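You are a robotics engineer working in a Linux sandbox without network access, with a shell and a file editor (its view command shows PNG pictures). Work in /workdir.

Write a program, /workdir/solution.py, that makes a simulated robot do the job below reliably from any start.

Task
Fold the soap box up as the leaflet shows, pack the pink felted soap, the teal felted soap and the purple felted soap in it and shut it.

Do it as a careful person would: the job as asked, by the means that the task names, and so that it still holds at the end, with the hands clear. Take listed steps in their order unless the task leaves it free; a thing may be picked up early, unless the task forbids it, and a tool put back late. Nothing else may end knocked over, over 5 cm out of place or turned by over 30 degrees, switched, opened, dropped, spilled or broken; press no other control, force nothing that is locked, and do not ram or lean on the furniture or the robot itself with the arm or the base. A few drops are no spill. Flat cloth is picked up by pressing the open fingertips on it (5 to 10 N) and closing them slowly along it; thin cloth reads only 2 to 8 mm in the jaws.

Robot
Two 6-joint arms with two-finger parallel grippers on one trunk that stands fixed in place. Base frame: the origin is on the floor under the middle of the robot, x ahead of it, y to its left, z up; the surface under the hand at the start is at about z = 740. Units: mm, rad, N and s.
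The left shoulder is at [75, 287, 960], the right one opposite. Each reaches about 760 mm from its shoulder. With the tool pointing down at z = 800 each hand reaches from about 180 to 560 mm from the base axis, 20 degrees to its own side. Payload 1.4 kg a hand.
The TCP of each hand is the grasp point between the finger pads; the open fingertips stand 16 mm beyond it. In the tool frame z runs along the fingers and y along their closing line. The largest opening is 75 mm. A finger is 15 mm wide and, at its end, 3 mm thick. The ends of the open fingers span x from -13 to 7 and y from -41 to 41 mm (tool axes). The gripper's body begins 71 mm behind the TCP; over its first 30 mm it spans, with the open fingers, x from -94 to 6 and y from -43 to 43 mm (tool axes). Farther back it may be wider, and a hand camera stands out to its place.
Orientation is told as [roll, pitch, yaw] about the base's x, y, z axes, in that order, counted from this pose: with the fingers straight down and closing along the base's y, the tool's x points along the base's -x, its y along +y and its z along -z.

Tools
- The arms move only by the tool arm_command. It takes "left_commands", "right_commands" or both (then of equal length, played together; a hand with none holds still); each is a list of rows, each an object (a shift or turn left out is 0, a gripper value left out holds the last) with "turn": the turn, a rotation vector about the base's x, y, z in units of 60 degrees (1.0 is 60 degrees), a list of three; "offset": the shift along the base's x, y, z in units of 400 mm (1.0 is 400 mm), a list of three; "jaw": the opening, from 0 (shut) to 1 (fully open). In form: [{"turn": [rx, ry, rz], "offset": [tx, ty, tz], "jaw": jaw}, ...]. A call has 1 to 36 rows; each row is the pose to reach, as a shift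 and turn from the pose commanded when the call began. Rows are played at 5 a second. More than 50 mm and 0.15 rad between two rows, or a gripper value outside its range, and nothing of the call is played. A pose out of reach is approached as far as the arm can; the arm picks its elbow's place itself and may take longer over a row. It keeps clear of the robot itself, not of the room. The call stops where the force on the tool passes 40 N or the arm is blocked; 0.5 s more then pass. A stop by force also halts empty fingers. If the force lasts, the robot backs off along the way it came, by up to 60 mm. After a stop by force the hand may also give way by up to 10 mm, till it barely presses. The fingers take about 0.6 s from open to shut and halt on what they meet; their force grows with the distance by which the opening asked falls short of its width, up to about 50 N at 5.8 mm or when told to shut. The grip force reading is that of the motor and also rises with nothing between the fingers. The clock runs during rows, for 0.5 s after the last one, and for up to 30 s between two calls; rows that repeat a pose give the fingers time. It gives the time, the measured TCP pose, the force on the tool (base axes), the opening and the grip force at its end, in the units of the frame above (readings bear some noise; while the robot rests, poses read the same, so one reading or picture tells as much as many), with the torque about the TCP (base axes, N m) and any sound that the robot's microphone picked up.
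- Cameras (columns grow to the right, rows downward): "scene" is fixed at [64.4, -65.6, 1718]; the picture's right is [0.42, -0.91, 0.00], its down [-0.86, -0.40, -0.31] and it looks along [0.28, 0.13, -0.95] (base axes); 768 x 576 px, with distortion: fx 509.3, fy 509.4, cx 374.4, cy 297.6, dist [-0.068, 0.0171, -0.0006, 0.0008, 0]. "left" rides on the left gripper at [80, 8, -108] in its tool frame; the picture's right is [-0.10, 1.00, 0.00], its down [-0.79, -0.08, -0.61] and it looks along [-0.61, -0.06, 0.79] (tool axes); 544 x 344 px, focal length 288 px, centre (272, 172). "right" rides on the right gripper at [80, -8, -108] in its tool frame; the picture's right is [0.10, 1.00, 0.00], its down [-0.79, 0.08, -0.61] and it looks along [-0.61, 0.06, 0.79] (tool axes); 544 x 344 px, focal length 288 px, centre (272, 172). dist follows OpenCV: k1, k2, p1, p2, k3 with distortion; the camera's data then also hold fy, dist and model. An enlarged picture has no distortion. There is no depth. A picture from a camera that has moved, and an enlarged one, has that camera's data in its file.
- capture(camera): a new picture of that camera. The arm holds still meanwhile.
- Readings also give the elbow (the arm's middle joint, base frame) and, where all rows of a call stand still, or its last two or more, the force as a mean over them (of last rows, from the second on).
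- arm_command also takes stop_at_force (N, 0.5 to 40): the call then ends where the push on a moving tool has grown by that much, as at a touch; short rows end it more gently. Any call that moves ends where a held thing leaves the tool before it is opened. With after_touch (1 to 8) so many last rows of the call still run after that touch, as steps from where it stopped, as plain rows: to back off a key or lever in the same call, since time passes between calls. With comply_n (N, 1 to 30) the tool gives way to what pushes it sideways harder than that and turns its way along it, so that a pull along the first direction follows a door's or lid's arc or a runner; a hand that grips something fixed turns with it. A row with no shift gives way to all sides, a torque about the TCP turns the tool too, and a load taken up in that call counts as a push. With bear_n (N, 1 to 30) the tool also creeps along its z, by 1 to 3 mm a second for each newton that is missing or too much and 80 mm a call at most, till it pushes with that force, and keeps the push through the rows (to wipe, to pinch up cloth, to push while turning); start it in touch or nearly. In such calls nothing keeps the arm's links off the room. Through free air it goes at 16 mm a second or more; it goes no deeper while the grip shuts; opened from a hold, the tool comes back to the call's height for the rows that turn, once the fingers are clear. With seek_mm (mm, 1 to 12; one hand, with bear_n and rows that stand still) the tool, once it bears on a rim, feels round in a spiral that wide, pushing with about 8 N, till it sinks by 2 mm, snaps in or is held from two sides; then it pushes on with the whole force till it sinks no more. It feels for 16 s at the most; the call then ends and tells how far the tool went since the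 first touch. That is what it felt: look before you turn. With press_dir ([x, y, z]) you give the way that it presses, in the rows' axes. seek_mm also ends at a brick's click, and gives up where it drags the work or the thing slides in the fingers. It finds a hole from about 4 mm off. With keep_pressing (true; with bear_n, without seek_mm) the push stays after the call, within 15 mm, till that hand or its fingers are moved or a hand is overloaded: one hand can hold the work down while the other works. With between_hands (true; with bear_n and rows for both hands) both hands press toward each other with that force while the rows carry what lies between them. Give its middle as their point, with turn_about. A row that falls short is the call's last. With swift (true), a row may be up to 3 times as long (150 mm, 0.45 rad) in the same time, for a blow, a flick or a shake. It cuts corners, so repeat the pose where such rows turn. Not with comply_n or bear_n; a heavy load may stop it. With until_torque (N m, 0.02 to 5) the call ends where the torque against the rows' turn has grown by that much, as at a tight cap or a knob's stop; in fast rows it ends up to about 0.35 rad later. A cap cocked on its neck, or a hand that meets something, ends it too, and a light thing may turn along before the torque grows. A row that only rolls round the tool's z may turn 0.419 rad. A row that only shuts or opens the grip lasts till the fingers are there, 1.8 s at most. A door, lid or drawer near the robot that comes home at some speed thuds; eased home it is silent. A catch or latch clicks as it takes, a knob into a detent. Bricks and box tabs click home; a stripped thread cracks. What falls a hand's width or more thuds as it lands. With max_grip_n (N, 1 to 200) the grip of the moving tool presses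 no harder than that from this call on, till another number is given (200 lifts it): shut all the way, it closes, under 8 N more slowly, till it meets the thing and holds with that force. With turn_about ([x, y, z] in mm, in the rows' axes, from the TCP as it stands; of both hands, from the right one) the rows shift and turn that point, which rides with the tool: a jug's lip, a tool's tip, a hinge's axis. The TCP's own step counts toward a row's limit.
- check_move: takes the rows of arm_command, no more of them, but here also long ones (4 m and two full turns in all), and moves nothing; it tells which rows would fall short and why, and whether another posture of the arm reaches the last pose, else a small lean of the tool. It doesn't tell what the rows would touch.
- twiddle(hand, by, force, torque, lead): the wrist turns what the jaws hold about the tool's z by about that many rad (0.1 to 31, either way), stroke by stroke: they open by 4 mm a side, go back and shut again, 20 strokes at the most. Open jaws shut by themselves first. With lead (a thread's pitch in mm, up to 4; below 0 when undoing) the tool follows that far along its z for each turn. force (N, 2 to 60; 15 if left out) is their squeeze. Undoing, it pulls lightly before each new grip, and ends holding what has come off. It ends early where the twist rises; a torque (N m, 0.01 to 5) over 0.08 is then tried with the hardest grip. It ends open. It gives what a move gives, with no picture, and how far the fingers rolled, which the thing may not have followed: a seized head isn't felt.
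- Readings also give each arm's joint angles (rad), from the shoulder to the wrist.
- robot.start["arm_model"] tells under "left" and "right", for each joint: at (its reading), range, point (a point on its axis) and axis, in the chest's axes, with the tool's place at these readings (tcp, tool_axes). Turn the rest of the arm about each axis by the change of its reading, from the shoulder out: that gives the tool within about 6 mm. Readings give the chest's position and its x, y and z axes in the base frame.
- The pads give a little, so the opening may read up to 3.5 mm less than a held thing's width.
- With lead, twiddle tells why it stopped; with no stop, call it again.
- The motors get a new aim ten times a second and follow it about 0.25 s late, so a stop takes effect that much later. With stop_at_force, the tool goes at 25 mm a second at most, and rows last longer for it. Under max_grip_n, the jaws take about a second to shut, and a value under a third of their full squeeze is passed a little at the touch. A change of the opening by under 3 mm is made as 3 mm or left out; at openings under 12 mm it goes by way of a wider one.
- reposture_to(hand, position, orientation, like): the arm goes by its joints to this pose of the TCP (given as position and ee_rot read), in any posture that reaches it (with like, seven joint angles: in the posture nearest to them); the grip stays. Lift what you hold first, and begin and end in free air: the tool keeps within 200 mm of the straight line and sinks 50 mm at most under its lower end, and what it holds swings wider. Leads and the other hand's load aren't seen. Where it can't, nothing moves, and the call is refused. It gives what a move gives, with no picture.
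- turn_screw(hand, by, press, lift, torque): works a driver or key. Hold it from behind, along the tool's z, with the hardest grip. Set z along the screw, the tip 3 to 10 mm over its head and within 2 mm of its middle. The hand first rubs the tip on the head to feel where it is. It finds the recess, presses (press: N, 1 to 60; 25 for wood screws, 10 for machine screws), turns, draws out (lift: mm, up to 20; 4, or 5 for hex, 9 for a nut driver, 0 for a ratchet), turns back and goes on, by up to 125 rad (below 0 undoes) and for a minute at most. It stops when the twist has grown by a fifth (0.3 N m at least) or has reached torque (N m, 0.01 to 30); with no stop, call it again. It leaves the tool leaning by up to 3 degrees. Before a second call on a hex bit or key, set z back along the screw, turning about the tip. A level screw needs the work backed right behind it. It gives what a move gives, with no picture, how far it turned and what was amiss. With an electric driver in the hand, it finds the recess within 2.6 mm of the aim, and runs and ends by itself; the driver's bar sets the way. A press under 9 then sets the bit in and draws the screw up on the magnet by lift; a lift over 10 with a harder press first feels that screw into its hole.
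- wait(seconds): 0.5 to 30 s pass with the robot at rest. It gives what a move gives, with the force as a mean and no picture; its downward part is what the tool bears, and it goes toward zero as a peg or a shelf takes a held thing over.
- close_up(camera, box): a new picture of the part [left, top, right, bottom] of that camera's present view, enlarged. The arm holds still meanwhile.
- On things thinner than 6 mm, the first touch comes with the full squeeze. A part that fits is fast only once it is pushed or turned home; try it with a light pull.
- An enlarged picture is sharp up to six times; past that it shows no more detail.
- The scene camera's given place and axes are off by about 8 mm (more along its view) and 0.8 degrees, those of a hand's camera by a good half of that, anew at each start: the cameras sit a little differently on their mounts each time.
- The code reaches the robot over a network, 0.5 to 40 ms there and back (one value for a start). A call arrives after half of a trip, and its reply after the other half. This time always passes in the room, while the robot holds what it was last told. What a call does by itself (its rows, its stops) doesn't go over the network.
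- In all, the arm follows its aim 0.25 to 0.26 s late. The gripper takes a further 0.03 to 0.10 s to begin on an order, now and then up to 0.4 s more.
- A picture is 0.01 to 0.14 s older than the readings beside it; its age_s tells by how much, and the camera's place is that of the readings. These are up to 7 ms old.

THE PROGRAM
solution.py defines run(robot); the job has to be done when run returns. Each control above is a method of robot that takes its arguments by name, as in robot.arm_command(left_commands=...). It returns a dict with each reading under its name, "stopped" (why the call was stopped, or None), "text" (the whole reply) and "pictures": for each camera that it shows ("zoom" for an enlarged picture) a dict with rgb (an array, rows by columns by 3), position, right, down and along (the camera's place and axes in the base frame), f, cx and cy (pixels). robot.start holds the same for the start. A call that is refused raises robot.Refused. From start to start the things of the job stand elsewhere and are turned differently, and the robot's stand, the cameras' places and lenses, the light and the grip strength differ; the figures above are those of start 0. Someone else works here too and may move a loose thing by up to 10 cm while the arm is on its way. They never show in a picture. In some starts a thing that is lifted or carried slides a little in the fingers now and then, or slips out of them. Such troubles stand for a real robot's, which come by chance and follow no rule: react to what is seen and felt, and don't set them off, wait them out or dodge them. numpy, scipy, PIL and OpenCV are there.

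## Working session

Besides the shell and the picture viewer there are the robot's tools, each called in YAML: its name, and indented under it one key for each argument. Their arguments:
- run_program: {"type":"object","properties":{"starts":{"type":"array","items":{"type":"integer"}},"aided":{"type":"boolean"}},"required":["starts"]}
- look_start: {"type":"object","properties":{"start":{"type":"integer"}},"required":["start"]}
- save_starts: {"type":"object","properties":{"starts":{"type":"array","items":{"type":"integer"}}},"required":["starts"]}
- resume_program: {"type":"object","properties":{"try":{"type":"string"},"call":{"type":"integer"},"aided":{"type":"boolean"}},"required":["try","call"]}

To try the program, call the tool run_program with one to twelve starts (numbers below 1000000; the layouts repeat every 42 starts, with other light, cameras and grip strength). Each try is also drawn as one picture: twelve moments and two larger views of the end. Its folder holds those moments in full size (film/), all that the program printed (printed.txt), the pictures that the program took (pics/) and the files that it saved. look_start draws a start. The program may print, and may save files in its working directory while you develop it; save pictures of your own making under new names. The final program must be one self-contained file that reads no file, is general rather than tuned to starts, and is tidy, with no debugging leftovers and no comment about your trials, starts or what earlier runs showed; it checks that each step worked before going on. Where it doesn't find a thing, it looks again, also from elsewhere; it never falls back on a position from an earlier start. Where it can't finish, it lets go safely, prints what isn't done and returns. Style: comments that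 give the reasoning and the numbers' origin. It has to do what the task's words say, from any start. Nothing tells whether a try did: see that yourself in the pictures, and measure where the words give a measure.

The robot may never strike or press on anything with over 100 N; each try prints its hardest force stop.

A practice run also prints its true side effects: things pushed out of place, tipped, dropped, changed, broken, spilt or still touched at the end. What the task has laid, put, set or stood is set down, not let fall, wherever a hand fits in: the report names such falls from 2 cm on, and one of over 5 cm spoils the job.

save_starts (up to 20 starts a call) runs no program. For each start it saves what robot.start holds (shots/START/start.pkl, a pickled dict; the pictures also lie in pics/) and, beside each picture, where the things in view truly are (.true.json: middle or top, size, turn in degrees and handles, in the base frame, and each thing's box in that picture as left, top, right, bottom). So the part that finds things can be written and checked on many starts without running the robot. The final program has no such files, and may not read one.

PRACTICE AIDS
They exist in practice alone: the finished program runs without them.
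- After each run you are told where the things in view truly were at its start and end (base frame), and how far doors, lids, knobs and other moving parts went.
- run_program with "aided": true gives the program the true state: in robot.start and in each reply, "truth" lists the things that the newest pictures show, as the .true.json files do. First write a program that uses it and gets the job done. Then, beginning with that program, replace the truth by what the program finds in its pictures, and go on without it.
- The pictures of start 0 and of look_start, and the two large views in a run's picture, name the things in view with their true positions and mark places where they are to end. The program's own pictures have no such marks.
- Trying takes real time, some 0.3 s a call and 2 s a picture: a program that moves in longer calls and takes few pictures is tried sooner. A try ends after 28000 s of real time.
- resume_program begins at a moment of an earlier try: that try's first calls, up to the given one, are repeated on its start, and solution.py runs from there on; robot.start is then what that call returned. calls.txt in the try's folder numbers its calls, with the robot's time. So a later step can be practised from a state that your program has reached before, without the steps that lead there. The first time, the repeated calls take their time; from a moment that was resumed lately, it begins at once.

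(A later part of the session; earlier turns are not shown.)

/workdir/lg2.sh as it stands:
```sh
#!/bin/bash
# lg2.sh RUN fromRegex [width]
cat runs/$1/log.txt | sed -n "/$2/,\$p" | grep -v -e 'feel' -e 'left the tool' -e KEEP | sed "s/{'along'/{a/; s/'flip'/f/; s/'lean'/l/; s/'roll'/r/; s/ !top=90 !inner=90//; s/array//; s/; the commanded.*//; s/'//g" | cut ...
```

```bash
cd /workdir && cat src/d_move.py
```

```text
# ---------------------------------------------------------------- moving

# N m per radian by which a joint falls short of its command, and the degrees that friction eats.
STIFFNESS = vec(76, 76, 76, 9, 9, 9)
FRICTION = np.radians([0.25, 0.6, 0.5, 0.3, 0.25, 0.25])
TIP = 16.0
# The way a hand's camera looks, in tool axes.
SIGHT = vec(-0.61, 0, 0.79)
OTHER = dict(zip(HANDS, HANDS[::-1]))


def beads(a, b, radius, count):
    return [[*(vec(*a) + (vec(*b) - a) * f), radius] for f in np.linspace(0, 1, count)]


@functools.cache
def link_spheres(hand, opening):
    y = opening / 2
    tool = beads([-20, 0, -115], [80, -8 * SIDE[hand], -108], 10, 6)
    tool += [[90, -8 * SIDE[hand], -120, 22], [-80, 0, -110, 20]]
    for x in (-12, -44, -78):
        tool += beads([x, -28, -82], [x, 28, -82], 21, 3) + beads([x, -y - 10, -62], [x, y + 10, -62], 19, 2)
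    for k in (-1, 1):
        tool += [[-3, k * (y + 1), 8, 8], [-5, k * (y + 3), -10, 11], [-8, k * (y + 6), -32, 15],
                 [-32, k * (y + 6), -35, 16]]
    return [np.array(shape) for shape in (
        beads([0, 0, 0], [0, 0, 264], 42, 6),
        beads([0, 0, 0], [50, 0, 60], 48, 2) + beads([60, 0, 60], [215, 0, 60], 36, 5),
        beads([0, 0, 0], [35, 0, 0], 44, 2) + beads([62, 0, -40], [80, 0, -76], 42, 2),
        beads([0, 0, 0], [0, 0, -60], 38, 3), tool)]


def arm_spheres(hand, q, opening=75, errors=None):
    """Spheres (x, y, z, radius) that fill an arm; from the 14th on the hand, the last eight its fingers."""
    shapes = link_spheres(hand, round(opening))
    spheres = np.vstack(shapes)
    spheres[:, :3] = np.vstack([s[:, :3] @ R.T + p for s, (p, R) in zip(shapes, links(hand, q, errors)[1:])])
    return spheres


def body_room(hand, q, opening):
    """Distance of wrist and hand from where the controller, by its own readings, stops them before the robot's body."""
    s = arm_spheres(hand, q, opening, NO_ERRORS)[13:]
    return (s[:, 0] - s[:, 3] - np.where(s[:, 2] - s[:, 3] < 880, 160, 135)).min()


def gap(a, b):
    """Least distance between two sets of spheres."""
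    return (cdist(a[:, :3], b[:, :3]) - a[:, 3:] - b[:, 3]).min(initial=1000)


def card_spheres(box, without=None, names=NAMES):
    """The raised parts of these panels as small spheres, without one panel and what hangs on it."""
    x = card_points(box, [name for name in names if without not in lineage(name)])
    x = x[x[:, 2] > TABLE + 6]
    return np.c_[x, np.full(len(x), 2.0)]


class Pose:
    """The tool point `at` lies at x, with tool axes R, and pushes with `force`; all in the base frame."""

    def __init__(self, x, R, at=(0, 0, TIP), force=(0, 0, 0)):
        self.x, self.R, self.at, self.force = vec(*x), R, vec(*at), vec(*force)

    def shifted(self, by, force=(0, 0, 0)):
        return Pose(self.x + by, self.R, self.at, force)

    def withdrawn(self, back, up=0):
        return self.shifted(EZ * up - self.R[:, 2] * back)

    def pushing(self, force=(0, 0, 0)):
        return Pose(self.x, self.R, self.at, force)

    def toward(self, other, f):
        start = self.x + self.R @ (other.at - self.at)
        return Pose(start + (other.x - start) * f, rot(rotvec(other.R @ self.R.T) * f) @ self.R, other.at,
                    self.force + (other.force - self.force) * f)

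    def joints(self, hand):
        return inverse(hand, self.x - self.R @ self.at, self.R)

    def command(self, hand):
        """The joints are springs: aiming past the pose by torque over stiffness gives the force."""
        q = self.joints(hand)
        if q is None:
            raise Mishap("a pose is out of reach")
        return q + jacobian(hand, q, self.x)[:3].T @ self.force / 1000 / STIFFNESS if self.force.any() else q


class Rig:
    """The robot, moved in true places."""

    def __init__(self, robot):
        self.robot, self.reading = robot, robot.start
        self.believe(Belief())
        self.sent, self.asked, self.lead, self.goal = {}, {}, {}, {}
        self.holding, self.unsure, self.seated, self.gains = {}, {}, {}, {}
        self.flattened, self.futile, self.clicked, self.fresh = set(), Counter(), False, None
        self.mishaps = self.attempt = 0
        self.jaw = {h: self.opening(h) for h in HANDS}
        # Until the leaflet is found, it is taken to stand as near as it can without touching the blank.
        self.fixtures, self.bare, self.home = leaflet_spheres(Spot(0, (550, 200), 0)), False, None
        self.resume()
        self.scene = self.view("scene", robot.start["pictures"]["scene"])
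        self.parks = {h: self.parking(h) for h in HANDS}

    def believe(self, belief):
        self.belief = belief
        KNOWN_ERRORS.update({hand: belief.arm_errors(hand) for hand in HANDS})

    @property
    def box(self):
        return self.belief.box

    def parking(self, hand):
        """Joint angles with the arm swung aside, as little as leaves the bench in the scene camera's sight."""
        bench = self.scene.project(vec(*itertools.product(range(220, 700, 30), range(-380, 560, 30), [TABLE])))

        def aside(swing):
            R = turn(EZ, -swing * SIDE[hand])
            return inverse(hand, shoulder(hand) + R @ [230, 0, 40], R @ DOWN)

        def cost(swing):
            self.scene.cover(arm_spheres(hand, aside(swing)))
            return (~self.scene.shows(bench)).sum() + swing / 5

        return aside(min((52, 80, 105, 130), key=cost))

    def resume(self):
        """Rows count from the last command, which a stop replaces: an absolute move makes it known again."""
        for h in HANDS:
            for tries_left in (2, 1, 0):
                q = np.clip(self.read_joints(h), Q_MIN + 0.04, Q_MAX - 0.04)
                p, R = forward(h, q, NO_ERRORS)
                try:
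                    self.reading = self.robot.reposture_to(
                        hand=h, position=p.tolist(), orientation=Rotation.from_matrix(R @ DOWN).as_euler("xyz").tolist(),
                        like=np.insert(q, 2, 0).tolist())
                    break
                except self.robot.Refused:
                    if not tries_left:
                        raise
                    self.reading = self.robot.arm_command(**{h + "_commands": [{"offset": [0, 0, k / 80]} for k in range(7)]})
            self.sent[h], self.asked[h], self.lead[h] = q, q, np.zeros(6)
            self.goal[h] = Pose(*forward(h, q), at=(0, 0, 0))

    def read_joints(self, hand):
        return np.array(self.reading[hand + "_joint angles"])[[0, 1, 3, 4, 5, 6]]

    def flex(self, hand):
        """Under load the links give by a further 8 % of what the motors give, which no reading shows."""
        return 0.08 * (self.read_joints(hand) - self.asked[hand])

    def joints(self, hand):
        return self.read_joints(hand) + self.flex(hand)

    def pose(self, hand, at=(0, 0, TIP)):
        p, R = forward(hand, self.joints(hand))
        return Pose(p + R @ at, R, at)

    def push(self, hand, at):
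        """The force at a tool point that would explain how far it has stayed behind its command."""
        q = self.joints(hand)
        J = jacobian(hand, q, self.pose(hand, at).x)[:3]
        return 1000 * np.linalg.solve(J / STIFFNESS @ J.T, J @ (self.asked[hand] - q))

    def opening(self, hand):
        return self.reading[hand + "_gripper_width"]

    def spheres(self, hand):
        return arm_spheres(hand, self.joints(hand), self.opening(hand))

    def view(self, camera, picture):
        arm = (self.read_joints(camera), self.flex(camera)) if camera in HANDS else ()
        view = View(picture, camera, self.gains.get(camera, 1), BENCH["edge"], *arm)
        view.correct(self.belief.state)
        view.cover(np.vstack([self.spheres(h) for h in HANDS]))
        return view

    def look(self, camera):
        return self.view(camera, self.robot.capture(camera=camera)["pictures"][camera])

    def overview(self):
        """The scene camera's picture, enlarged round the card."""
        self.scene.correct(self.belief.state)
        px = self.scene.project(card_points(self.box))
        part = np.clip([px.min(0) - 18, px.max(0) + 18], 0, self.scene.tan.shape[::-1]).astype(int)
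        return self.view("scene", self.robot.close_up(camera="scene", box=part.ravel().tolist())["pictures"]["zoom"])

    def observe(self, *hands, mm=20, deg=5):
        """Finds the box again, and the creases that are `unsure`, with the scene camera and these hands'."""
        views = [self.overview(), *map(self.look, hands)]
        belief = self.belief.followed(views, self.unsure, mm, deg)
        found, total = agreement(belief.box, views)
        seen(self, views, belief, found / (total + 1))  #D
        if found < 0.5 * total + 10:
            raise Mishap("the box is not as expected")
        self.believe(belief)
        self.unsure = {}

    def play(self, paths, jaws=None, again=3):
        """Plays joint angles for one or both hands, and openings: a row for each, or more if it is far."""
        jaws, rows, self.fresh = jaws or {}, [], None
        origin = dict(self.sent)
        for i, ends in enumerate(zip(*paths.values())):
            last, count = dict(self.sent), 1
            for h, q in zip(paths, ends):
                self.command(h, q)
                # A row may be 50 mm and 0.15 rad long.
                fine = [forward(h, q, NO_ERRORS) for q in np.linspace(last[h], self.sent[h], 5)]
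                for (p0, R0), (p1, R1) in zip(fine, fine[1:]):
                    size = max(np.linalg.norm(p1 - p0) / 42, np.linalg.norm(rotvec(R1 @ R0.T)) / 0.125)
                    count = max(count, int(4 * size) + 1)
            rows += [(i, {h: last[h] + (self.sent[h] - last[h]) * (k + 1) / count for h in paths}) for k in range(count)]
        for first in range(0, len(rows), 36):
            call = {h + "_commands": [] for h in paths}
            for h in paths:
                p0, R0 = forward(h, rows[first - 1][1][h] if first else origin[h], NO_ERRORS)
                for i, joints in rows[first:first + 36]:
                    p, R = forward(h, joints[h], NO_ERRORS)
                    row = {"offset": ((p - p0) / 400).tolist(), "turn": (rotvec(R @ R0.T) / (np.pi / 3)).tolist()}
                    call[h + "_commands"].append(row | ({"jaw": float(np.clip(jaws[h][i] / 75, 0, 1))} if h in jaws else {}))
            trouble = self.send(**call)
            if trouble:
                # A panel that turns between the fingers counts as a thing that has left them: go on from there.
                slip = re.search(r"row (\d+).*left the tool", trouble)
                if not (slip and again):
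                    raise Mishap("a move was cut short")
                i = rows[min(first + int(slip.group(1)), len(rows)) - 1][0]
                return self.play({h: paths[h][i:] for h in paths}, {h: jaws[h][i:] for h in jaws}, again - 1)

    def send(self, tool="arm_command", **call):
        """Makes a call; returns its text if it was cut short."""
        try:
            self.reading = getattr(self.robot, tool)(**call)
        except self.robot.Refused:
            self.resume()
            raise
        text = self.reading["text"]
        self.clicked |= bool(re.search("heard:.*click", text))
        if self.reading["stopped"] or "out of reach" in text:
            self.resume()
            return text

    def command(self, hand, q):
        """Notes the joint angles to send. A joint stays behind by its friction, so they lead by that much."""
        lead = self.lead[hand]
        self.lead[hand] = lead + np.clip(2 * (q - self.asked[hand]), np.minimum(-FRICTION - lead, 0),
                                         np.maximum(FRICTION - lead, 0))
        self.sent[hand] = np.clip(q + self.lead[hand], Q_MIN + 0.01, Q_MAX - 0.01)
        self.asked[hand] = self.sent[hand] - self.lead[hand]

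    def follow(self, hand, steps, jaws=None):
        """Plays one row for each pose and opening.

        If the other hand holds the card down, it answers most of every level push with the opposite one.
        """
        paths, hold = {hand: steps}, self.holding.get(OTHER[hand])
        if hold:
            paths[OTHER[hand]] = [hold.pushing(hold.force - step.force * [0.7, 0.7, 0]) for step in steps]
        if jaws is not None:
            self.jaw[hand] = jaws[-1]
        self.together(paths, None if jaws is None else {hand: jaws})

    def together(self, paths, jaws=None):
        self.play({h: [step.command(h) for step in steps] for h, steps in paths.items()}, jaws)
        self.goal |= {h: steps[-1] for h, steps in paths.items()}
        trace(self, paths)  #D

    def move(self, hand, *poses, speed=12, rate=4, jaw=None):
        """Straight moves through the poses, at most `speed` mm and `rate` degrees a row."""
        steps = []
        for start, pose in zip((self.goal[hand], *poses), poses):
            (p0, R0), (p1, R1) = forward(hand, start.command(hand)), forward(hand, pose.command(hand))
            turned = np.degrees(np.linalg.norm(rotvec(R1 @ R0.T)))
            count = int(max(np.linalg.norm(p1 - p0) / speed, turned / rate)) + 1
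            steps += [start.toward(pose, (k + 1) / count) for k in range(count)]
        self.follow(hand, steps, None if jaw is None else np.linspace(self.jaw[hand], jaw, len(steps) + 1)[1:])

    def grip(self, hand, opening, force=200, rows=3):
        """Works the fingers alone and returns their opening."""
        self.jaw[hand] = opening = float(np.clip(opening, 0, 75))
        if "passed its limit" in (self.send(**{hand + "_commands": [{"jaw": opening / 75}] * rows}, max_grip_n=force) or ""):
            raise Mishap("the fingers have jammed")
        trace(self, [hand])  #D
        return self.opening(hand)

    def wait(self, seconds):
        if self.send("wait", seconds=seconds):
            raise Mishap("a hand was overloaded")

    def settle(self, hand, within=0.8):
        """In free air: adds to the command what the joints have fallen short by."""
        goal = self.goal[hand]
        for _ in range(4):
            if np.linalg.norm(self.pose(hand, goal.at).x - goal.x) < within:
                return
            short = self.asked[hand] - self.joints(hand)
            self.lead[hand] = np.clip(self.lead[hand] + short, -3 * FRICTION, 3 * FRICTION)
            self.play({hand: [self.asked[hand]]})
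        if np.linalg.norm(self.pose(hand, goal.at).x - goal.x) > 12:
            self.resume()
            raise Mishap("a hand does not get to its place")

    def feel(self, hand):
        """The hand bears on a known height. That corrects the arm's model, and with it the force."""
        goal = self.goal[hand]
        felt = self.pose(hand, goal.at).x
        error = goal.x[2] - felt[2]
        log('   feel', hand[0], error)  #D
        if abs(error) < 14:
            self.belief.learn_height(hand, error_effects(hand, self.joints(hand), felt, KNOWN_ERRORS[hand])[2], error)
            self.believe(self.belief)
            if abs(error) > 2:
                self.follow(hand, [goal] * 2)

    def clearance(self, hand, q, obstacles, opening=75):
        """Distance of an arm from the robot's trunk, the obstacles and a floor as high as the soaps and baskets."""
        s = arm_spheres(hand, q, opening)
        low = s[13:][s[13:, 2] - s[13:, 3] < 900]
        return min((s[:, 2] - s[:, 3]).min() - TABLE - 35, (low[:, 0] - low[:, 3]).min(initial=1000) - 130,
                   gap(s, obstacles))

    def obstacles(self, hand, carrying=False):
        """A soap stands out from the fingers, so with one the card counts as thicker."""
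        return np.vstack([self.fixtures, card_spheres(self.box) + [0, 0, 0, 14 * carrying],
                          self.spheres(OTHER[hand]) + [0, 0, 0, 12]])

    def park(self, *hands):
        for hand in hands or HANDS:
            if abs(self.asked[hand] - self.parks[hand]).max() > 0.2:
                self.travel(hand, self.parks[hand])

    def travel(self, hand, target, jaw=None, carrying=False):
        """Goes by the joints to a pose or joint angles, round whatever is in the way.

        The fingers stay narrow among things: they shut as soon as they are clear, and open only at the end.
        """
        end = target.joints(hand) if isinstance(target, Pose) else target
        if joint_room(end) < 0:
            raise Mishap("a pose is out of reach")
        obstacles, dice = self.obstacles(hand, carrying), np.random.default_rng(self.mishaps)

        def room(q):
            return self.clearance(hand, q, obstacles, self.opening(hand)) if joint_room(q) >= 0 else -1000

        def shifted(q, by, back=0):
            p, R = forward(hand, q)
            return inverse(hand, p + by - R[:, 2] * back, R)

        def way_out(q):
            """Small steps from a tight place, each the one that gains the most room."""
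            way = [q]
            while room(q) < 24 and len(way) < 14:
                q = max([shifted(q, EZ * 10), shifted(q, 0, 10), *(q + dice.normal(0, 0.018, (30, 6)))], key=room)
                if room(q) <= room(way[-1]):
                    break
                way.append(q)
            return way

        first, last = way_out(np.clip(self.joints(hand), Q_MIN, Q_MAX)), way_out(end)[::-1]
        a, b = first[-1], last[0]
        need = min(20, room(a) - 4, room(b) - 4)

        def free(a, b):
            return all(room(q) >= need for q in np.linspace(a, b, int(abs(b - a).max() / 0.05) + 2)[1:-1])

        def routes():
            yield []
            for height in (40, 90, 150):
                yield [shifted(a, EZ * height), shifted(b, EZ * height)]
            for k in range(600):
                up = [shifted(q, EZ * dice.uniform(0, 120) + dice.normal(0, 25, 3), dice.uniform(0, 60)) for q in (a, b)]
                middle = (a + b) / 2 + dice.normal(0, 0.35, 6) - [0, 0.3, 0, 0, 0, 0] if k % 8 else self.parks[hand]
                yield [up[0] if k % 3 else a, middle, up[1] if k % 5 else b]

        for route in routes():
            stops = [a, *route, b]
            if all(joint_room(q) > 0.03 and room(q) >= need for q in route) and all(map(free, stops, stops[1:])):
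                break
        else:
            raise Mishap("there is no free way for the " + hand + " arm")
        path, jaws = [*first[1:], *route, *last], None
        if jaw is not None and abs(jaw - self.jaw[hand]) > 1:
            k, rest = (len(first) - 1, a) if jaw < self.jaw[hand] else (len(path), end)
            path[k:k] = [rest] * 4
            jaws = {hand: [self.jaw[hand]] * (k + 1) + [jaw] * (len(path) - k - 1)}
            self.jaw[hand] = jaw
        self.play({hand: path}, jaws)
        self.goal[hand] = target if isinstance(target, Pose) else Pose(*forward(hand, end), at=(0, 0, 0))
```

```bash
cd /workdir && ls runs | tail -5 && ./lg2.sh $(ls runs | tail -1) . 170 | tail -75; cat tr.sh
```

```text
105_start69
106_start69
107_start55
108_start55
109_start55
STEP 12 shutting the lid
print 13.6 [-23.3 -34.8]
plan the lid 20.2 left {a: 0, f: 1, l: 0, r: 35}
plan the flap 17.9 right {a: 0, f: 1, l: 28, r: 35}
965   seen 391 212 -6 lid=69 0.73 | (398 210 -6) NW=96 flap=71 lid=68 NBE=101 back=91 near=89 FW=96 FBE=92 NFE=90 far=89 top=79 inner=100
977 stop [50.8 92.4] [-24.   93.2] (398 210 -6) lid=71 front=90 FFE=90
980 in 9 [78.1 96. ] [28.7 90. ] (398 215 -6) flap=105 NBE=91 back=85 FBE=91
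982 down [72.9 71.1] [25.4 55.7] (399 216 -6) flap=108 lid=84
984 lower [74.  83.3] [24.9 73.8] (399 216 -6) flap=105 lid=77 back=87
987 home [66.3 57.9] [-8.6 55.8] (399 216 -6) flap=31 lid=86 back=90
print 13.8 [-14.1 -18.6]
995   seen 393 218 -6 back=47 lid=55 flap=50 !NBE=103 0.86 | (399 216 -6) flap=51 lid=51 back=50
plan the lid 55.6 left {a: 0, f: 1, l: 0, r: 35}
plan the flap 17.1 right {a: 0, f: 1, l: 28, r: 35}
plan holding the box 42.9 right {a: 0, f: -1, l: 0, r: 35}
1001 swing (400 219 -6) 
1003 swing (400 221 -6) back=58
1005 swing (401 223 -5) lid=63 back=61
1007 swing (401 222 -5) 
1009 swing (401 222 -5) NBE=93 FBE=92
1011 swing (401 222 -6) NBE=95 FBE=95
1013 swing (401 222 -6) NBE=98 back=63 FBE=97
1015 swing (402 220 -6) NBE=100 FBE=100
1017 swing (402 219 -6) NBE=102 FBE=102
1019 swing (403 217 -7) lid=61 back=65
1021 swing (403 216 -7) FBE=104
1023 swing (405 211 -7) 
1025 swing (407 203 -8) FBE=106
1027 swing (409 194 -10) lid=60 NBE=105 back=68
1032   seen 401 200 -9 lid=64 0.77 | (408 197 -9) lid=65 NBE=102 back=88 FBE=93
1044 stop [53.3 97.7] [-21.7  97.6] (408 197 -9) lid=74 NBE=93 back=86
1047 in 5 [73.5 94.6] [23.7 88.6] (409 203 -9) flap=95 NBE=89 FBE=89
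1049 down [67.1 67.8] [19.2 53. ] (409 205 -8) lid=85
1051 lower [64.4 65.1] [17.1 48.8] (409 205 -8) flap=93 lid=86
1054 home [60.8 46. ] [-14.   45.4] (409 204 -8) flap=87 lid=93 NBE=92 back=89 FBE=92
print 49.5 [ -3.9 -54.2]
1063 END (409 204 -8) lid=95 NBE=90 back=88 FBE=90
DONE t 1934.5
#!/bin/bash
awk -v a=$2 -v b=$3 '$1>=a && $1<=b' /workdir/runs/$1/trace.txt | sed -E 's/ +/ /g; s/ goal/ g/; s/ turn/ t/; s/ push/ p/; s/ jaw/ j/; s/\.0 / /g'
```

```bash
cd /workdir && sed -n 1,201p src/e_plan.py
```

```text
# ---------------------------------------------------------------- choosing the arms' places

ENOUGH = 12
LEANS = (0, 15, -15, 28, -28)
# The x at which the bench begins, once it has been seen.
BENCH = {"edge": 0}
Plan = namedtuple("Plan", "margin hand site partners")


def ease(hand, poses, obstacles, opening=75, floor=0):
    """How well an arm can take these poses: the least of its margins, each scaled to millimetres."""
    joints = [pose.joints(hand) for pose in poses]
    if min(map(joint_room, joints)) < 0:
        return -1000, None
    margins, shapes = [], []
    for pose, q in zip(poses, joints):
        loaded, s = pose.command(hand), arm_spheres(hand, q, opening)
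        # The arm is 516 mm long to the wrist when the elbow reads 0.24; it needs 2 mm of that to spare.
        spare = 516 * (1 - np.cos((min(q[2], loaded[2]) - 0.24) / 2)) - 2
        margins += [200 * (min(joint_room(loaded), joint_room(q)) - 0.03), 2 * spare, body_room(hand, loaded, opening),
                    (s[:-8, 2] - s[:-8, 3]).min() - TABLE - floor, gap(s[:-8], obstacles)]
        if pose.force[2] < -8:
            margins.append(pose.x[0] - BENCH["edge"] - 8)
        shapes.append(s)
    return min(margins), shapes


def choose(options, poses, obstacles, opening=75, partners=(), floor=0):
    """The best of the options (cost, hand, site), judged by the `poses` that a site asks for.

    All of the hand but its fingers has to stay `floor` mm above the table.
    """
    best, top = Plan(-1000, None, None, ()), -1000
    for cost, hand, site in sorted(options, key=lambda option: option[0]):
        if ENOUGH - cost <= top:
            break
        margin, shapes = ease(hand, poses(site), obstacles, opening, floor)
        helpers = []
        for partner in partners:
            if margin - cost > max(top, -30):
                room, press = partner.beside(shapes)
                margin = min(margin, room)
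                helpers.append(press)
        if len(helpers) == len(partners) and min(margin, ENOUGH) - cost > top:
            best, top = Plan(margin, hand, site, helpers), min(margin, ENOUGH) - cost
    return best


def feasible(plan, what):
    log('plan', what, plan.margin, plan.hand, *map(brief, (plan.site, *plan.partners)))  #D
    if plan.margin < -6:
        raise Mishap("the arms have no room for " + what)
    return plan


def viewpoints(rig, hand, target):
    """Poses that show a place to the hand's camera from 300 mm, in the order of the wrist's roll."""
    obstacles, found = rig.obstacles(hand), []
    for tilt, way, spin in np.random.default_rng(rig.mishaps).uniform(0, [40, 360, 360], (700, 3)):
        R = aim(level(way) * sin(tilt) - EZ * cos(tilt), level(spin))
        sight = R @ SIGHT
        pose = Pose(target - 300 * sight, R, (80, 0, -108))
        q = pose.joints(hand)
        if sight[2] < -0.75 and joint_room(q) > 0.15 and rig.clearance(hand, q, obstacles) > 40:
            found.append((q[5] * SIDE[hand], pose))
    return [pose for _, pose in sorted(found, key=lambda pair: pair[0])]


def lowest_corner(R):
    """A fingertip is 14 mm wide: of a leaning one, only a corner touches."""
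    return -7 * np.sign(round(R[2, 0], 1))


class Press:
    """Fingertips that press down on a spot of the box. The hand tilts toward `away`; it closes along `spin`."""

    def __init__(self, spot, tilt, away, spin):
        self.spot, self.tilt, self.away, self.spin = spot, tilt, away, spin

    def axes(self, box):
        return box.R @ aim(-EZ * cos(self.tilt) - level(self.away) * sin(self.tilt), level(self.spin))

    def pose(self, box, press=0, up=0, pull=0):
        R = self.axes(box)
        return Pose(box.world(self.spot) + EZ * up, R, (lowest_corner(R), 0, TIP), pull - EZ * press)


def presses(spots, tilts, aways):
    return [Press(*way) for way in itertools.product(spots, tilts, aways, range(0, 360, 30))]


class Clamp:
    """The fingers pinch a standing side wall at half its height, and hold it 2 degrees short of upright."""

    def __init__(self, hinge):
        self.hinge = hinge

    def pose(self, box, press=0, up=0):
        return self.hinge.tip(box, (-1, 26 + up), -2, 0, 0, (0, -press))


class Partner:
    """Ways for the other hand to press meanwhile; each is worked out only when it is asked for.

    Its fingers may touch only the panels in `touching`.
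    """

    def __init__(self, hand, box, fixtures, ways, press, touching=(), during=slice(None)):
        self.hand, self.box, self.ways, self.press, self.during = hand, box, ways, press, during
        self.obstacles, self.known = np.vstack([fixtures, card_spheres(box)]), {}
        self.untouched = card_spheres(box, names=[name for name in NAMES if name not in touching])

    def beside(self, shapes):
        """The margin and the way that suit best beside the working arm."""
        best, worker = (-1000, None), np.vstack(shapes[self.during])
        for way in self.ways:
            if way not in self.known:
                poses = [way.pose(self.box, self.press), way.pose(self.box, 0, 50)]
                margin, own = ease(self.hand, poses, self.obstacles, 0)
                if own:
                    margin = min(margin, gap(own[0][-8:], self.untouched) + ENOUGH)
                self.known[way] = margin, own
            margin, own = self.known[way]
            if margin > best[0]:
                best = max(best, (min(margin, gap(own[0], worker) - 10), way), key=lambda pair: pair[0])
                if best[0] >= ENOUGH:
                    break
        return best


def base_holder(hand, box, fixtures, floor=CARD):
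    """The left hand holds the base at its back, leaning to the left; the right one the other way round."""
    s = -SIDE[hand]
    spots = [(u, 30 * s, floor) for u in (0, -35, 35)]
    return Partner(hand, box, fixtures, presses(spots, (30, 42, 18), (90 * s, 60 * s, 120 * s)), 18)


class Hinge:
    """Poses astride a crease whose parent lies on the table, `along` mm from the box's middle.

    Places and forces are told as (inward of the crease, up). The hand's top rolls inward, for prising
    by `roll`; it may lean along the crease, and `flip` tells which finger is the inner one.
    """

    def __init__(self, name, along, flip, lean=0, roll=35):
        _, point, axis, _ = PANELS[name]
        self.name, self.along, self.flip, self.lean, self.roll = name, along, flip, lean, roll
        self.axis = vec(*axis, 0)
        self.out = np.cross(EZ, self.axis)
        self.origin = vec(*point, 0) + abs(self.axis) * along

    def end(self):
        """The panel that has the free edge, and that edge's distance from the crease in the flat blank."""
        steps = np.arange(0.25, 60, 0.5)
        line = (self.origin + steps[:, None] * self.out)[:, :2]
        return max(((n, steps[inside(PANELS[n][3], line)].max(initial=0) + 0.25) for n in NAMES), key=lambda e: e[1])

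    def place(self, x):
        """Inward and up for a point in box coordinates."""
        return vec((self.origin - x) @ self.out, x[2])

    def edge(self, box):
        """How far out the free edge stands, and at what angle."""
        name, width = self.end
        inward, up = self.place(box.point(name, *(self.origin + self.out * width)[:2]))
        return -inward, np.degrees(np.arctan2(up - CARD / 2, -inward))

    def tip(self, box, place, roll, opening=0, finger=-1, force=(0, 0), lean=None):
        """The inner (-1) or the outer (1) fingertip is at this place and pushes with this force."""
        R = box.R @ turn(self.axis, roll) @ turn(self.out, self.lean if lean is None else lean)
        R = R @ aim(-EZ, self.out * self.flip)
        return Pose(box.world(self.origin - self.out * place[0] + EZ * place[1]), R,
                    (lowest_corner(R), finger * self.flip * opening / 2, TIP),
                    EZ * force[1] - box.R @ self.out * force[0])

    def pose(self, box, inward, up, roll, opening, press=0, share=0, shove=0):
        """The inner fingertip is at this place; the outer one bears this `share` of the press."""
        pose = self.tip(box, (inward, up), roll, opening, -1, (shove, -press))
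        aside = EY * self.flip * opening * share
        return Pose(pose.x + pose.R @ aside, pose.R, pose.at + aside, pose.force)

    def above(self, box):
        return self.pose(box, 30, 110, -3, 75)

    def felt(self, rig, hand, finger=-1):
        """Where a fingertip really is."""
        return self.place(rig.box.local(rig.pose(hand, (0, finger * self.flip * rig.opening(hand) / 2, TIP)).x))


def hinges(name, hands, alongs=(0,), leans=LEANS, rolls=(35,)):
    return [(abs(lean) / 4 + abs(along - alongs[0]) / 20 + (35 - roll) / 2 + (flip < 0) / 2, hand,
             Hinge(name, along, flip, lean, roll))
            for hand, along, flip, lean, roll in itertools.product(hands, alongs, (1, -1), leans, rolls)]


def heading(angle):
    """Inward and up along a panel that has risen by this angle."""
    return vec(-cos(angle), sin(angle))
```

```bash
cd /workdir && ./tr.sh 109_start55 996 1031 | cut -c1-170; grep -n "^WALL\|^HALF\|^LID\|WALL,\|^CARD\|^TABLE" src/a_geom.py
```

```text
998 back_up r g 0 -89.5 30 off 0.2 1.6 2.4 t 0.4 -0 0.1 F 0 0 0 p 0 0 -0.4 j 0/0 39N |3|
999 swing_lid l g -0 129.2 106.9 off -1.4 -1.1 -0.9 t -0.2 0.3 -0.3 F 0 0 0 p 0.1 0.2 0.3 j 0/0 38N |3|
999 swing_lid r g 0 -89.5 30 off 0.2 1.6 2.4 t 0.4 -0 0.1 F 0 0 0 p 0 0 -0.4 j 0/0 39N |5|
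1000 swing_lid l g -0 121.7 89.9 off -8 -12.8 1.2 t -2.8 1.6 -0.2 F -0 -2.5 -0.2 p 0.5 -0.2 0.3 j 0/0 37N |3|
1000 swing_lid r g 0 -89.5 30 off 0.5 6.8 4.8 t 1.3 -0.5 0.2 F 0 1.8 0 p 0.1 0.7 -0.1 j 0/0 39N |9|
1002 swing_lid l g 0 117.2 72.5 off -9.5 -16 1.3 t -3.8 2.2 -0.4 F 0 -3.2 -0.5 p 0.3 -0.1 0.4 j 0/0 36N |2|
1002 swing_lid r g 0 -89.5 30 off 1.5 8.3 6.5 t 1.6 -0.5 0.2 F -0 2.3 0 p -0 1.1 -0.2 j 0/0 39N |5|
1004 swing_lid l g 0 115.9 55.2 off -10.5 -20.4 9.3 t -4.9 2.1 -0.3 F -0 -4.6 -1.1 p 1.1 -1.8 -2.8 j 0/0 37N |7|
1004 swing_lid r g 0 -89.5 30 off 2 10.5 7.2 t 2 -0.9 0.2 F 0 3.2 0 p -0.1 1.5 0.1 j 0/0 39N |3|
1006 swing_lid l g -0 113.3 51.2 off -9.8 -18.3 14 t -5.2 2.3 0.3 F 0 -5.3 -1.7 p 1.9 -4.1 -5.5 j 0/0 38N |7|
1006 swing_lid r g 0 -89.5 30 off 2.6 11 8.4 t 2.2 -1 0.2 F 0 3.7 0 p -0.1 2.1 -0.2 j 0/0 39N |2|
1008 swing_lid l g 0 109.1 53.2 off -10.1 -14.7 11.5 t -5.1 2.6 0.6 F -0 -5.1 -2.1 p 2 -4.6 -5.5 j 0/0 37N |8|
1008 swing_lid r g 0 -89.5 30 off 2.3 10.8 8.3 t 2.1 -0.9 0.1 F 0 3.6 0 p -0.1 2 -0.2 j 0/0 39N |2|
1010 swing_lid l g -0 104.8 54.9 off -9.4 -11.3 9.8 t -4 2.4 0.7 F 0 -4.9 -2.5 p 2 -4.9 -5.8 j 0/0 37N |9|
1010 swing_lid r g 0 -89.5 30 off 1.7 10.2 7 t 1.9 -0.7 0.1 F -0 3.4 0 p -0.1 1.8 0 j 0/0 39N |3|
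1012 swing_lid l g 0 100.3 56.2 off -9.1 -8.2 8.9 t -3.3 2.3 0.7 F -0 -4.7 -2.9 p 2.2 -5.4 -6.3 j 0/0 36N |11|
1012 swing_lid r g 0 -89.5 30 off 1.7 10.2 7.1 t 1.9 -0.7 0.1 F -0 3.3 0 p -0.1 1.6 0 j 0/0 39N |4|
1014 swing_lid l g -0 95.7 57.2 off -7.5 -5.5 8 t -2.7 1.9 0.6 F -0 -4.4 -3.3 p 2 -5.5 -6.5 j 0/0 36N |9|
1014 swing_lid r g 0 -89.5 30 off 2 7.6 6.3 t 1.3 -0.6 0.1 F -0 3.1 0 p -0.1 2.1 -0.3 j 0/0 39N |9|
1016 swing_lid l g -0 91.1 57.8 off -6.9 -2.6 7.3 t -1.8 1.8 0.7 F 0 -4.1 -3.7 p 2.1 -5.8 -7 j 0/0 36N |10|
1016 swing_lid r g 0 -89.5 30 off 3.1 7 6.3 t 1.4 -0.7 0 F -0 2.9 0 p -0.2 2.1 -0.4 j 0/0 39N |2|
1018 swing_lid l g -0 86.4 57.9 off -4.9 -0.3 7.6 t -1.4 1.1 0.9 F 0 -3.8 -4 p 2 -6 -7.7 j 0/0 37N |10|
1018 swing_lid r g 0 -89.5 30 off 3.2 4.6 5.3 t 0.8 -0.5 -0.1 F 0 2.7 0 p -0.2 2.4 -0.6 j 0/0 40N |1|
1020 swing_lid l g -0 81.7 57.7 off -4.3 3.3 7.8 t -0.6 0.7 1.2 F 0 -3.5 -4.3 p 2.4 -6.8 -8.7 j 0/0 37N |12|
1020 swing_lid r g 0 -89.5 30 off 3.9 3.5 4.4 t 0.6 -0.7 -0.2 F 0 2.4 0 p -0.3 2.3 -0.5 j 0/0 39N |3|
1022 swing_lid l g -0 74.9 59.2 off -2 5.7 6.6 t 0.3 0.5 1.1 F 0 -2.9 -4.2 p 2 -6.4 -8.4 j 0/0 36N |10|
1022 swing_lid r g 0 -89.5 30 off 4.9 -0.7 2.9 t 0.1 -0.4 -0.3 F -0 2 0 p -0.5 2.8 -0.9 j 0/0 39N |2|
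1024 swing_lid l g -0 59.8 66.3 off 2.4 12.5 -0.5 t 1.9 -0.7 0.8 F 0 -1.9 -3.4 p 1.2 -5.7 -5.5 j 0/0 36N |10|
1024 swing_lid r g 0 -89.5 30 off 4.6 -9.2 -2.5 t -1.3 0.2 -0.7 F 0 1.3 0 p -0.6 3.5 -0.9 j 0/0 39N |3|
1026 swing_lid l g 0 43.4 70.9 off 7.9 19.4 -4.6 t 3.9 -2.1 1.1 F -0 -1.3 -2.9 p 0.5 -5.9 -4.1 j 0/0 37N |6|
1026 swing_lid r g 0 -89.5 30 off 3.1 -17.2 -6.9 t -3.3 0.8 -1 F 0 0.9 0 p -0.6 4.4 -1.2 j 0/0 39N |4|
1028 swing_lid l g 0 26.3 72.9 off 1.3 6.4 -7.8 t 3.3 -0.5 -0.3 F -0 -0.9 -2.5 p -0.3 -1.4 -0.5 j 0/0 37N |3|
1028 swing_lid r g 0 -89.5 30 off 2.4 -15.3 -8.3 t -2.9 0.4 -0.8 F 0 0.6 0 p -0.5 3.3 -0.4 j 0/0 39N |3|
1029 draw_out r g 2.4 -118.5 58.4 off 0.3 -2 -3.3 t -0.4 0.2 -0.1 F 0 0 0 p -0.1 -0.1 0.7 j 0/0 39N |7|
21:TABLE = 740.0
157:CARD = 2.7
158:HALF = 86.5
159:WALL = 47.0
```

```bash
cd /workdir && sed -n 150,259p src/a_geom.py
```

```text
    return np.c_[jacobian(hand, q, point, errors), stand]


# ---------------------------------------------------------------- the blank
# Box frame: origin under the middle of the base, u (x) to the far side wall, v (y) to the lid.
# The outline was measured in enlarged pictures of the flat blank.

CARD = 2.7
HALF = 86.5
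WALL = 47.0


def mirrored(outline):
    return [(-u, v) for u, v in outline[::-1]]


def symmetric(half):
    return half + mirrored(half)


# name: parent, a point on the crease, the crease's axis (folding up is positive), outline.
# The base has no crease of its own, but it may rock on its back edge.
PANELS = {
    "base": (None, (0, HALF), (-1, 0), symmetric([(HALF, -HALF), (HALF, HALF)])),
    "front": ("base", (0, -HALF), (-1, 0), symmetric([(88, -133.5), (88, -HALF)])),
    "top": ("front", (0, -133.5), (-1, 0), symmetric([(84, -140.5), (84, -133.5)])),
    "inner": ("top", (0, -140.5), (-1, 0),
              symmetric([(31, -185), (32, -188), (63, -188), (64, -185), (80.6, -185), (83.8, -140.5)])),
    "back": ("base", (0, HALF), (1, 0), symmetric([(86, HALF), (86, 133.5)])),
    "lid": ("back", (0, 133.5), (1, 0), symmetric([(82, 133.5), (82, 295.5), (76.5, 297)])),
    "flap": ("lid", (0, 297), (1, 0), symmetric([(76.5, 297), (65.5, 334)])),
}
for _name, _s in (("far", 1), ("near", -1)):
    _own = (lambda outline: outline) if _s > 0 else mirrored
    PANELS[_name] = ("base", (HALF * _s, 0), (0, -_s),
                     _own([(HALF, -83.2), (133.4, -83.2), (133.4, 83.2), (HALF, 83.2)]))
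    PANELS[_name + " front ear"] = (_name, (0, -83.2), (-1, 0), _own(
        [(89.3, -83.2), (89.3, -142.9), (121.4, -142.9), (131.4, -122.5), (131.4, -83.2)]))
    PANELS[_name + " back ear"] = (_name, (0, 83.2), (1, 0), _own(
        [(89.3, 83.2), (131.4, 83.2), (131.4, 117.5), (121, 137.1), (89.3, 137.1)]))
    PANELS[_name + " wing"] = ("lid", (82 * _s, 0), (0, -_s), _own(
        [(82, 138.4), (90.5, 140.4), (99, 146.3), (106.2, 154.6), (112.9, 166), (120.7, 182),
         (120.7, 273.3), (82, 288.5)]))
NAMES = list(PANELS)


def lineage(name):
    """The creases between the table and a panel."""
    return lineage(PANELS[name][0]) + [name] if name else []


def inside(outline, x):
    """Which of the points x lie in the polygon."""
    a = np.asarray(outline, float)
    b = np.roll(a, -1, 0)
    u, v = x[:, :1], x[:, 1:2]
    rise = np.where(b[:, 1] == a[:, 1], 1e-9, b[:, 1] - a[:, 1])
    crossed = ((a[:, 1] > v) != (b[:, 1] > v)) & (u < a[:, 0] + (v - a[:, 1]) * (b[:, 0] - a[:, 0]) / rise)
    return crossed.sum(1) % 2 == 1


class Box:
    """Where the blank lies and how far each crease is folded (degrees)."""

    def __init__(self, xy, yaw, angles=None):
        self.xy, self.yaw = vec(*xy), float(yaw)
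        self.angles = dict.fromkeys(NAMES, 0.0) | (angles or {})

    def changed(self, angles=None):
        return Box(self.xy, self.yaw, self.angles | (angles or {}))

    @property
    def R(self):
        return turn(EZ, self.yaw)

    def world(self, x):
        return np.asarray(x, float) @ self.R.T + [*self.xy, TABLE]

    def local(self, x):
        return (np.asarray(x, float) - [*self.xy, TABLE]) @ self.R

    def placed(self):
        """For each panel, the turn and shift that take its flat coordinates into the base frame."""
        out = {}
        for name, (parent, point, axis, _) in PANELS.items():
            R, pivot = turn([*axis, 0], self.angles[name]), vec(*point, CARD / 2)
            Rp, tp = out[parent] if parent else (self.R, vec(*self.xy, TABLE))
            out[name] = Rp @ R, Rp @ (pivot - R @ pivot) + tp
        return out

    def point(self, name, u, v):
        """Box coordinates of the point of a panel that lay at u, v in the flat blank."""
        R, t = self.placed()[name]
        return self.local(R @ [u, v, CARD / 2] + t)


def panel_grid(name):
    corners = np.array(PANELS[name][3], float)
    axes = [np.linspace(lo + 0.5, hi - 0.5, int((hi - lo) / 14) + 2) for lo, hi in zip(corners.min(0), corners.max(0))]
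    grid = np.array(list(itertools.product(*axes)))
    grid = np.vstack([grid[inside(corners, grid)], corners])
    return np.c_[grid, np.full(len(grid), CARD / 2)]


PANEL_GRIDS = {name: panel_grid(name) for name in NAMES}


def card_points(box, names=NAMES):
    placed = box.placed()
    return np.vstack([PANEL_GRIDS[n] @ placed[n][0].T + placed[n][1] for n in names])
```

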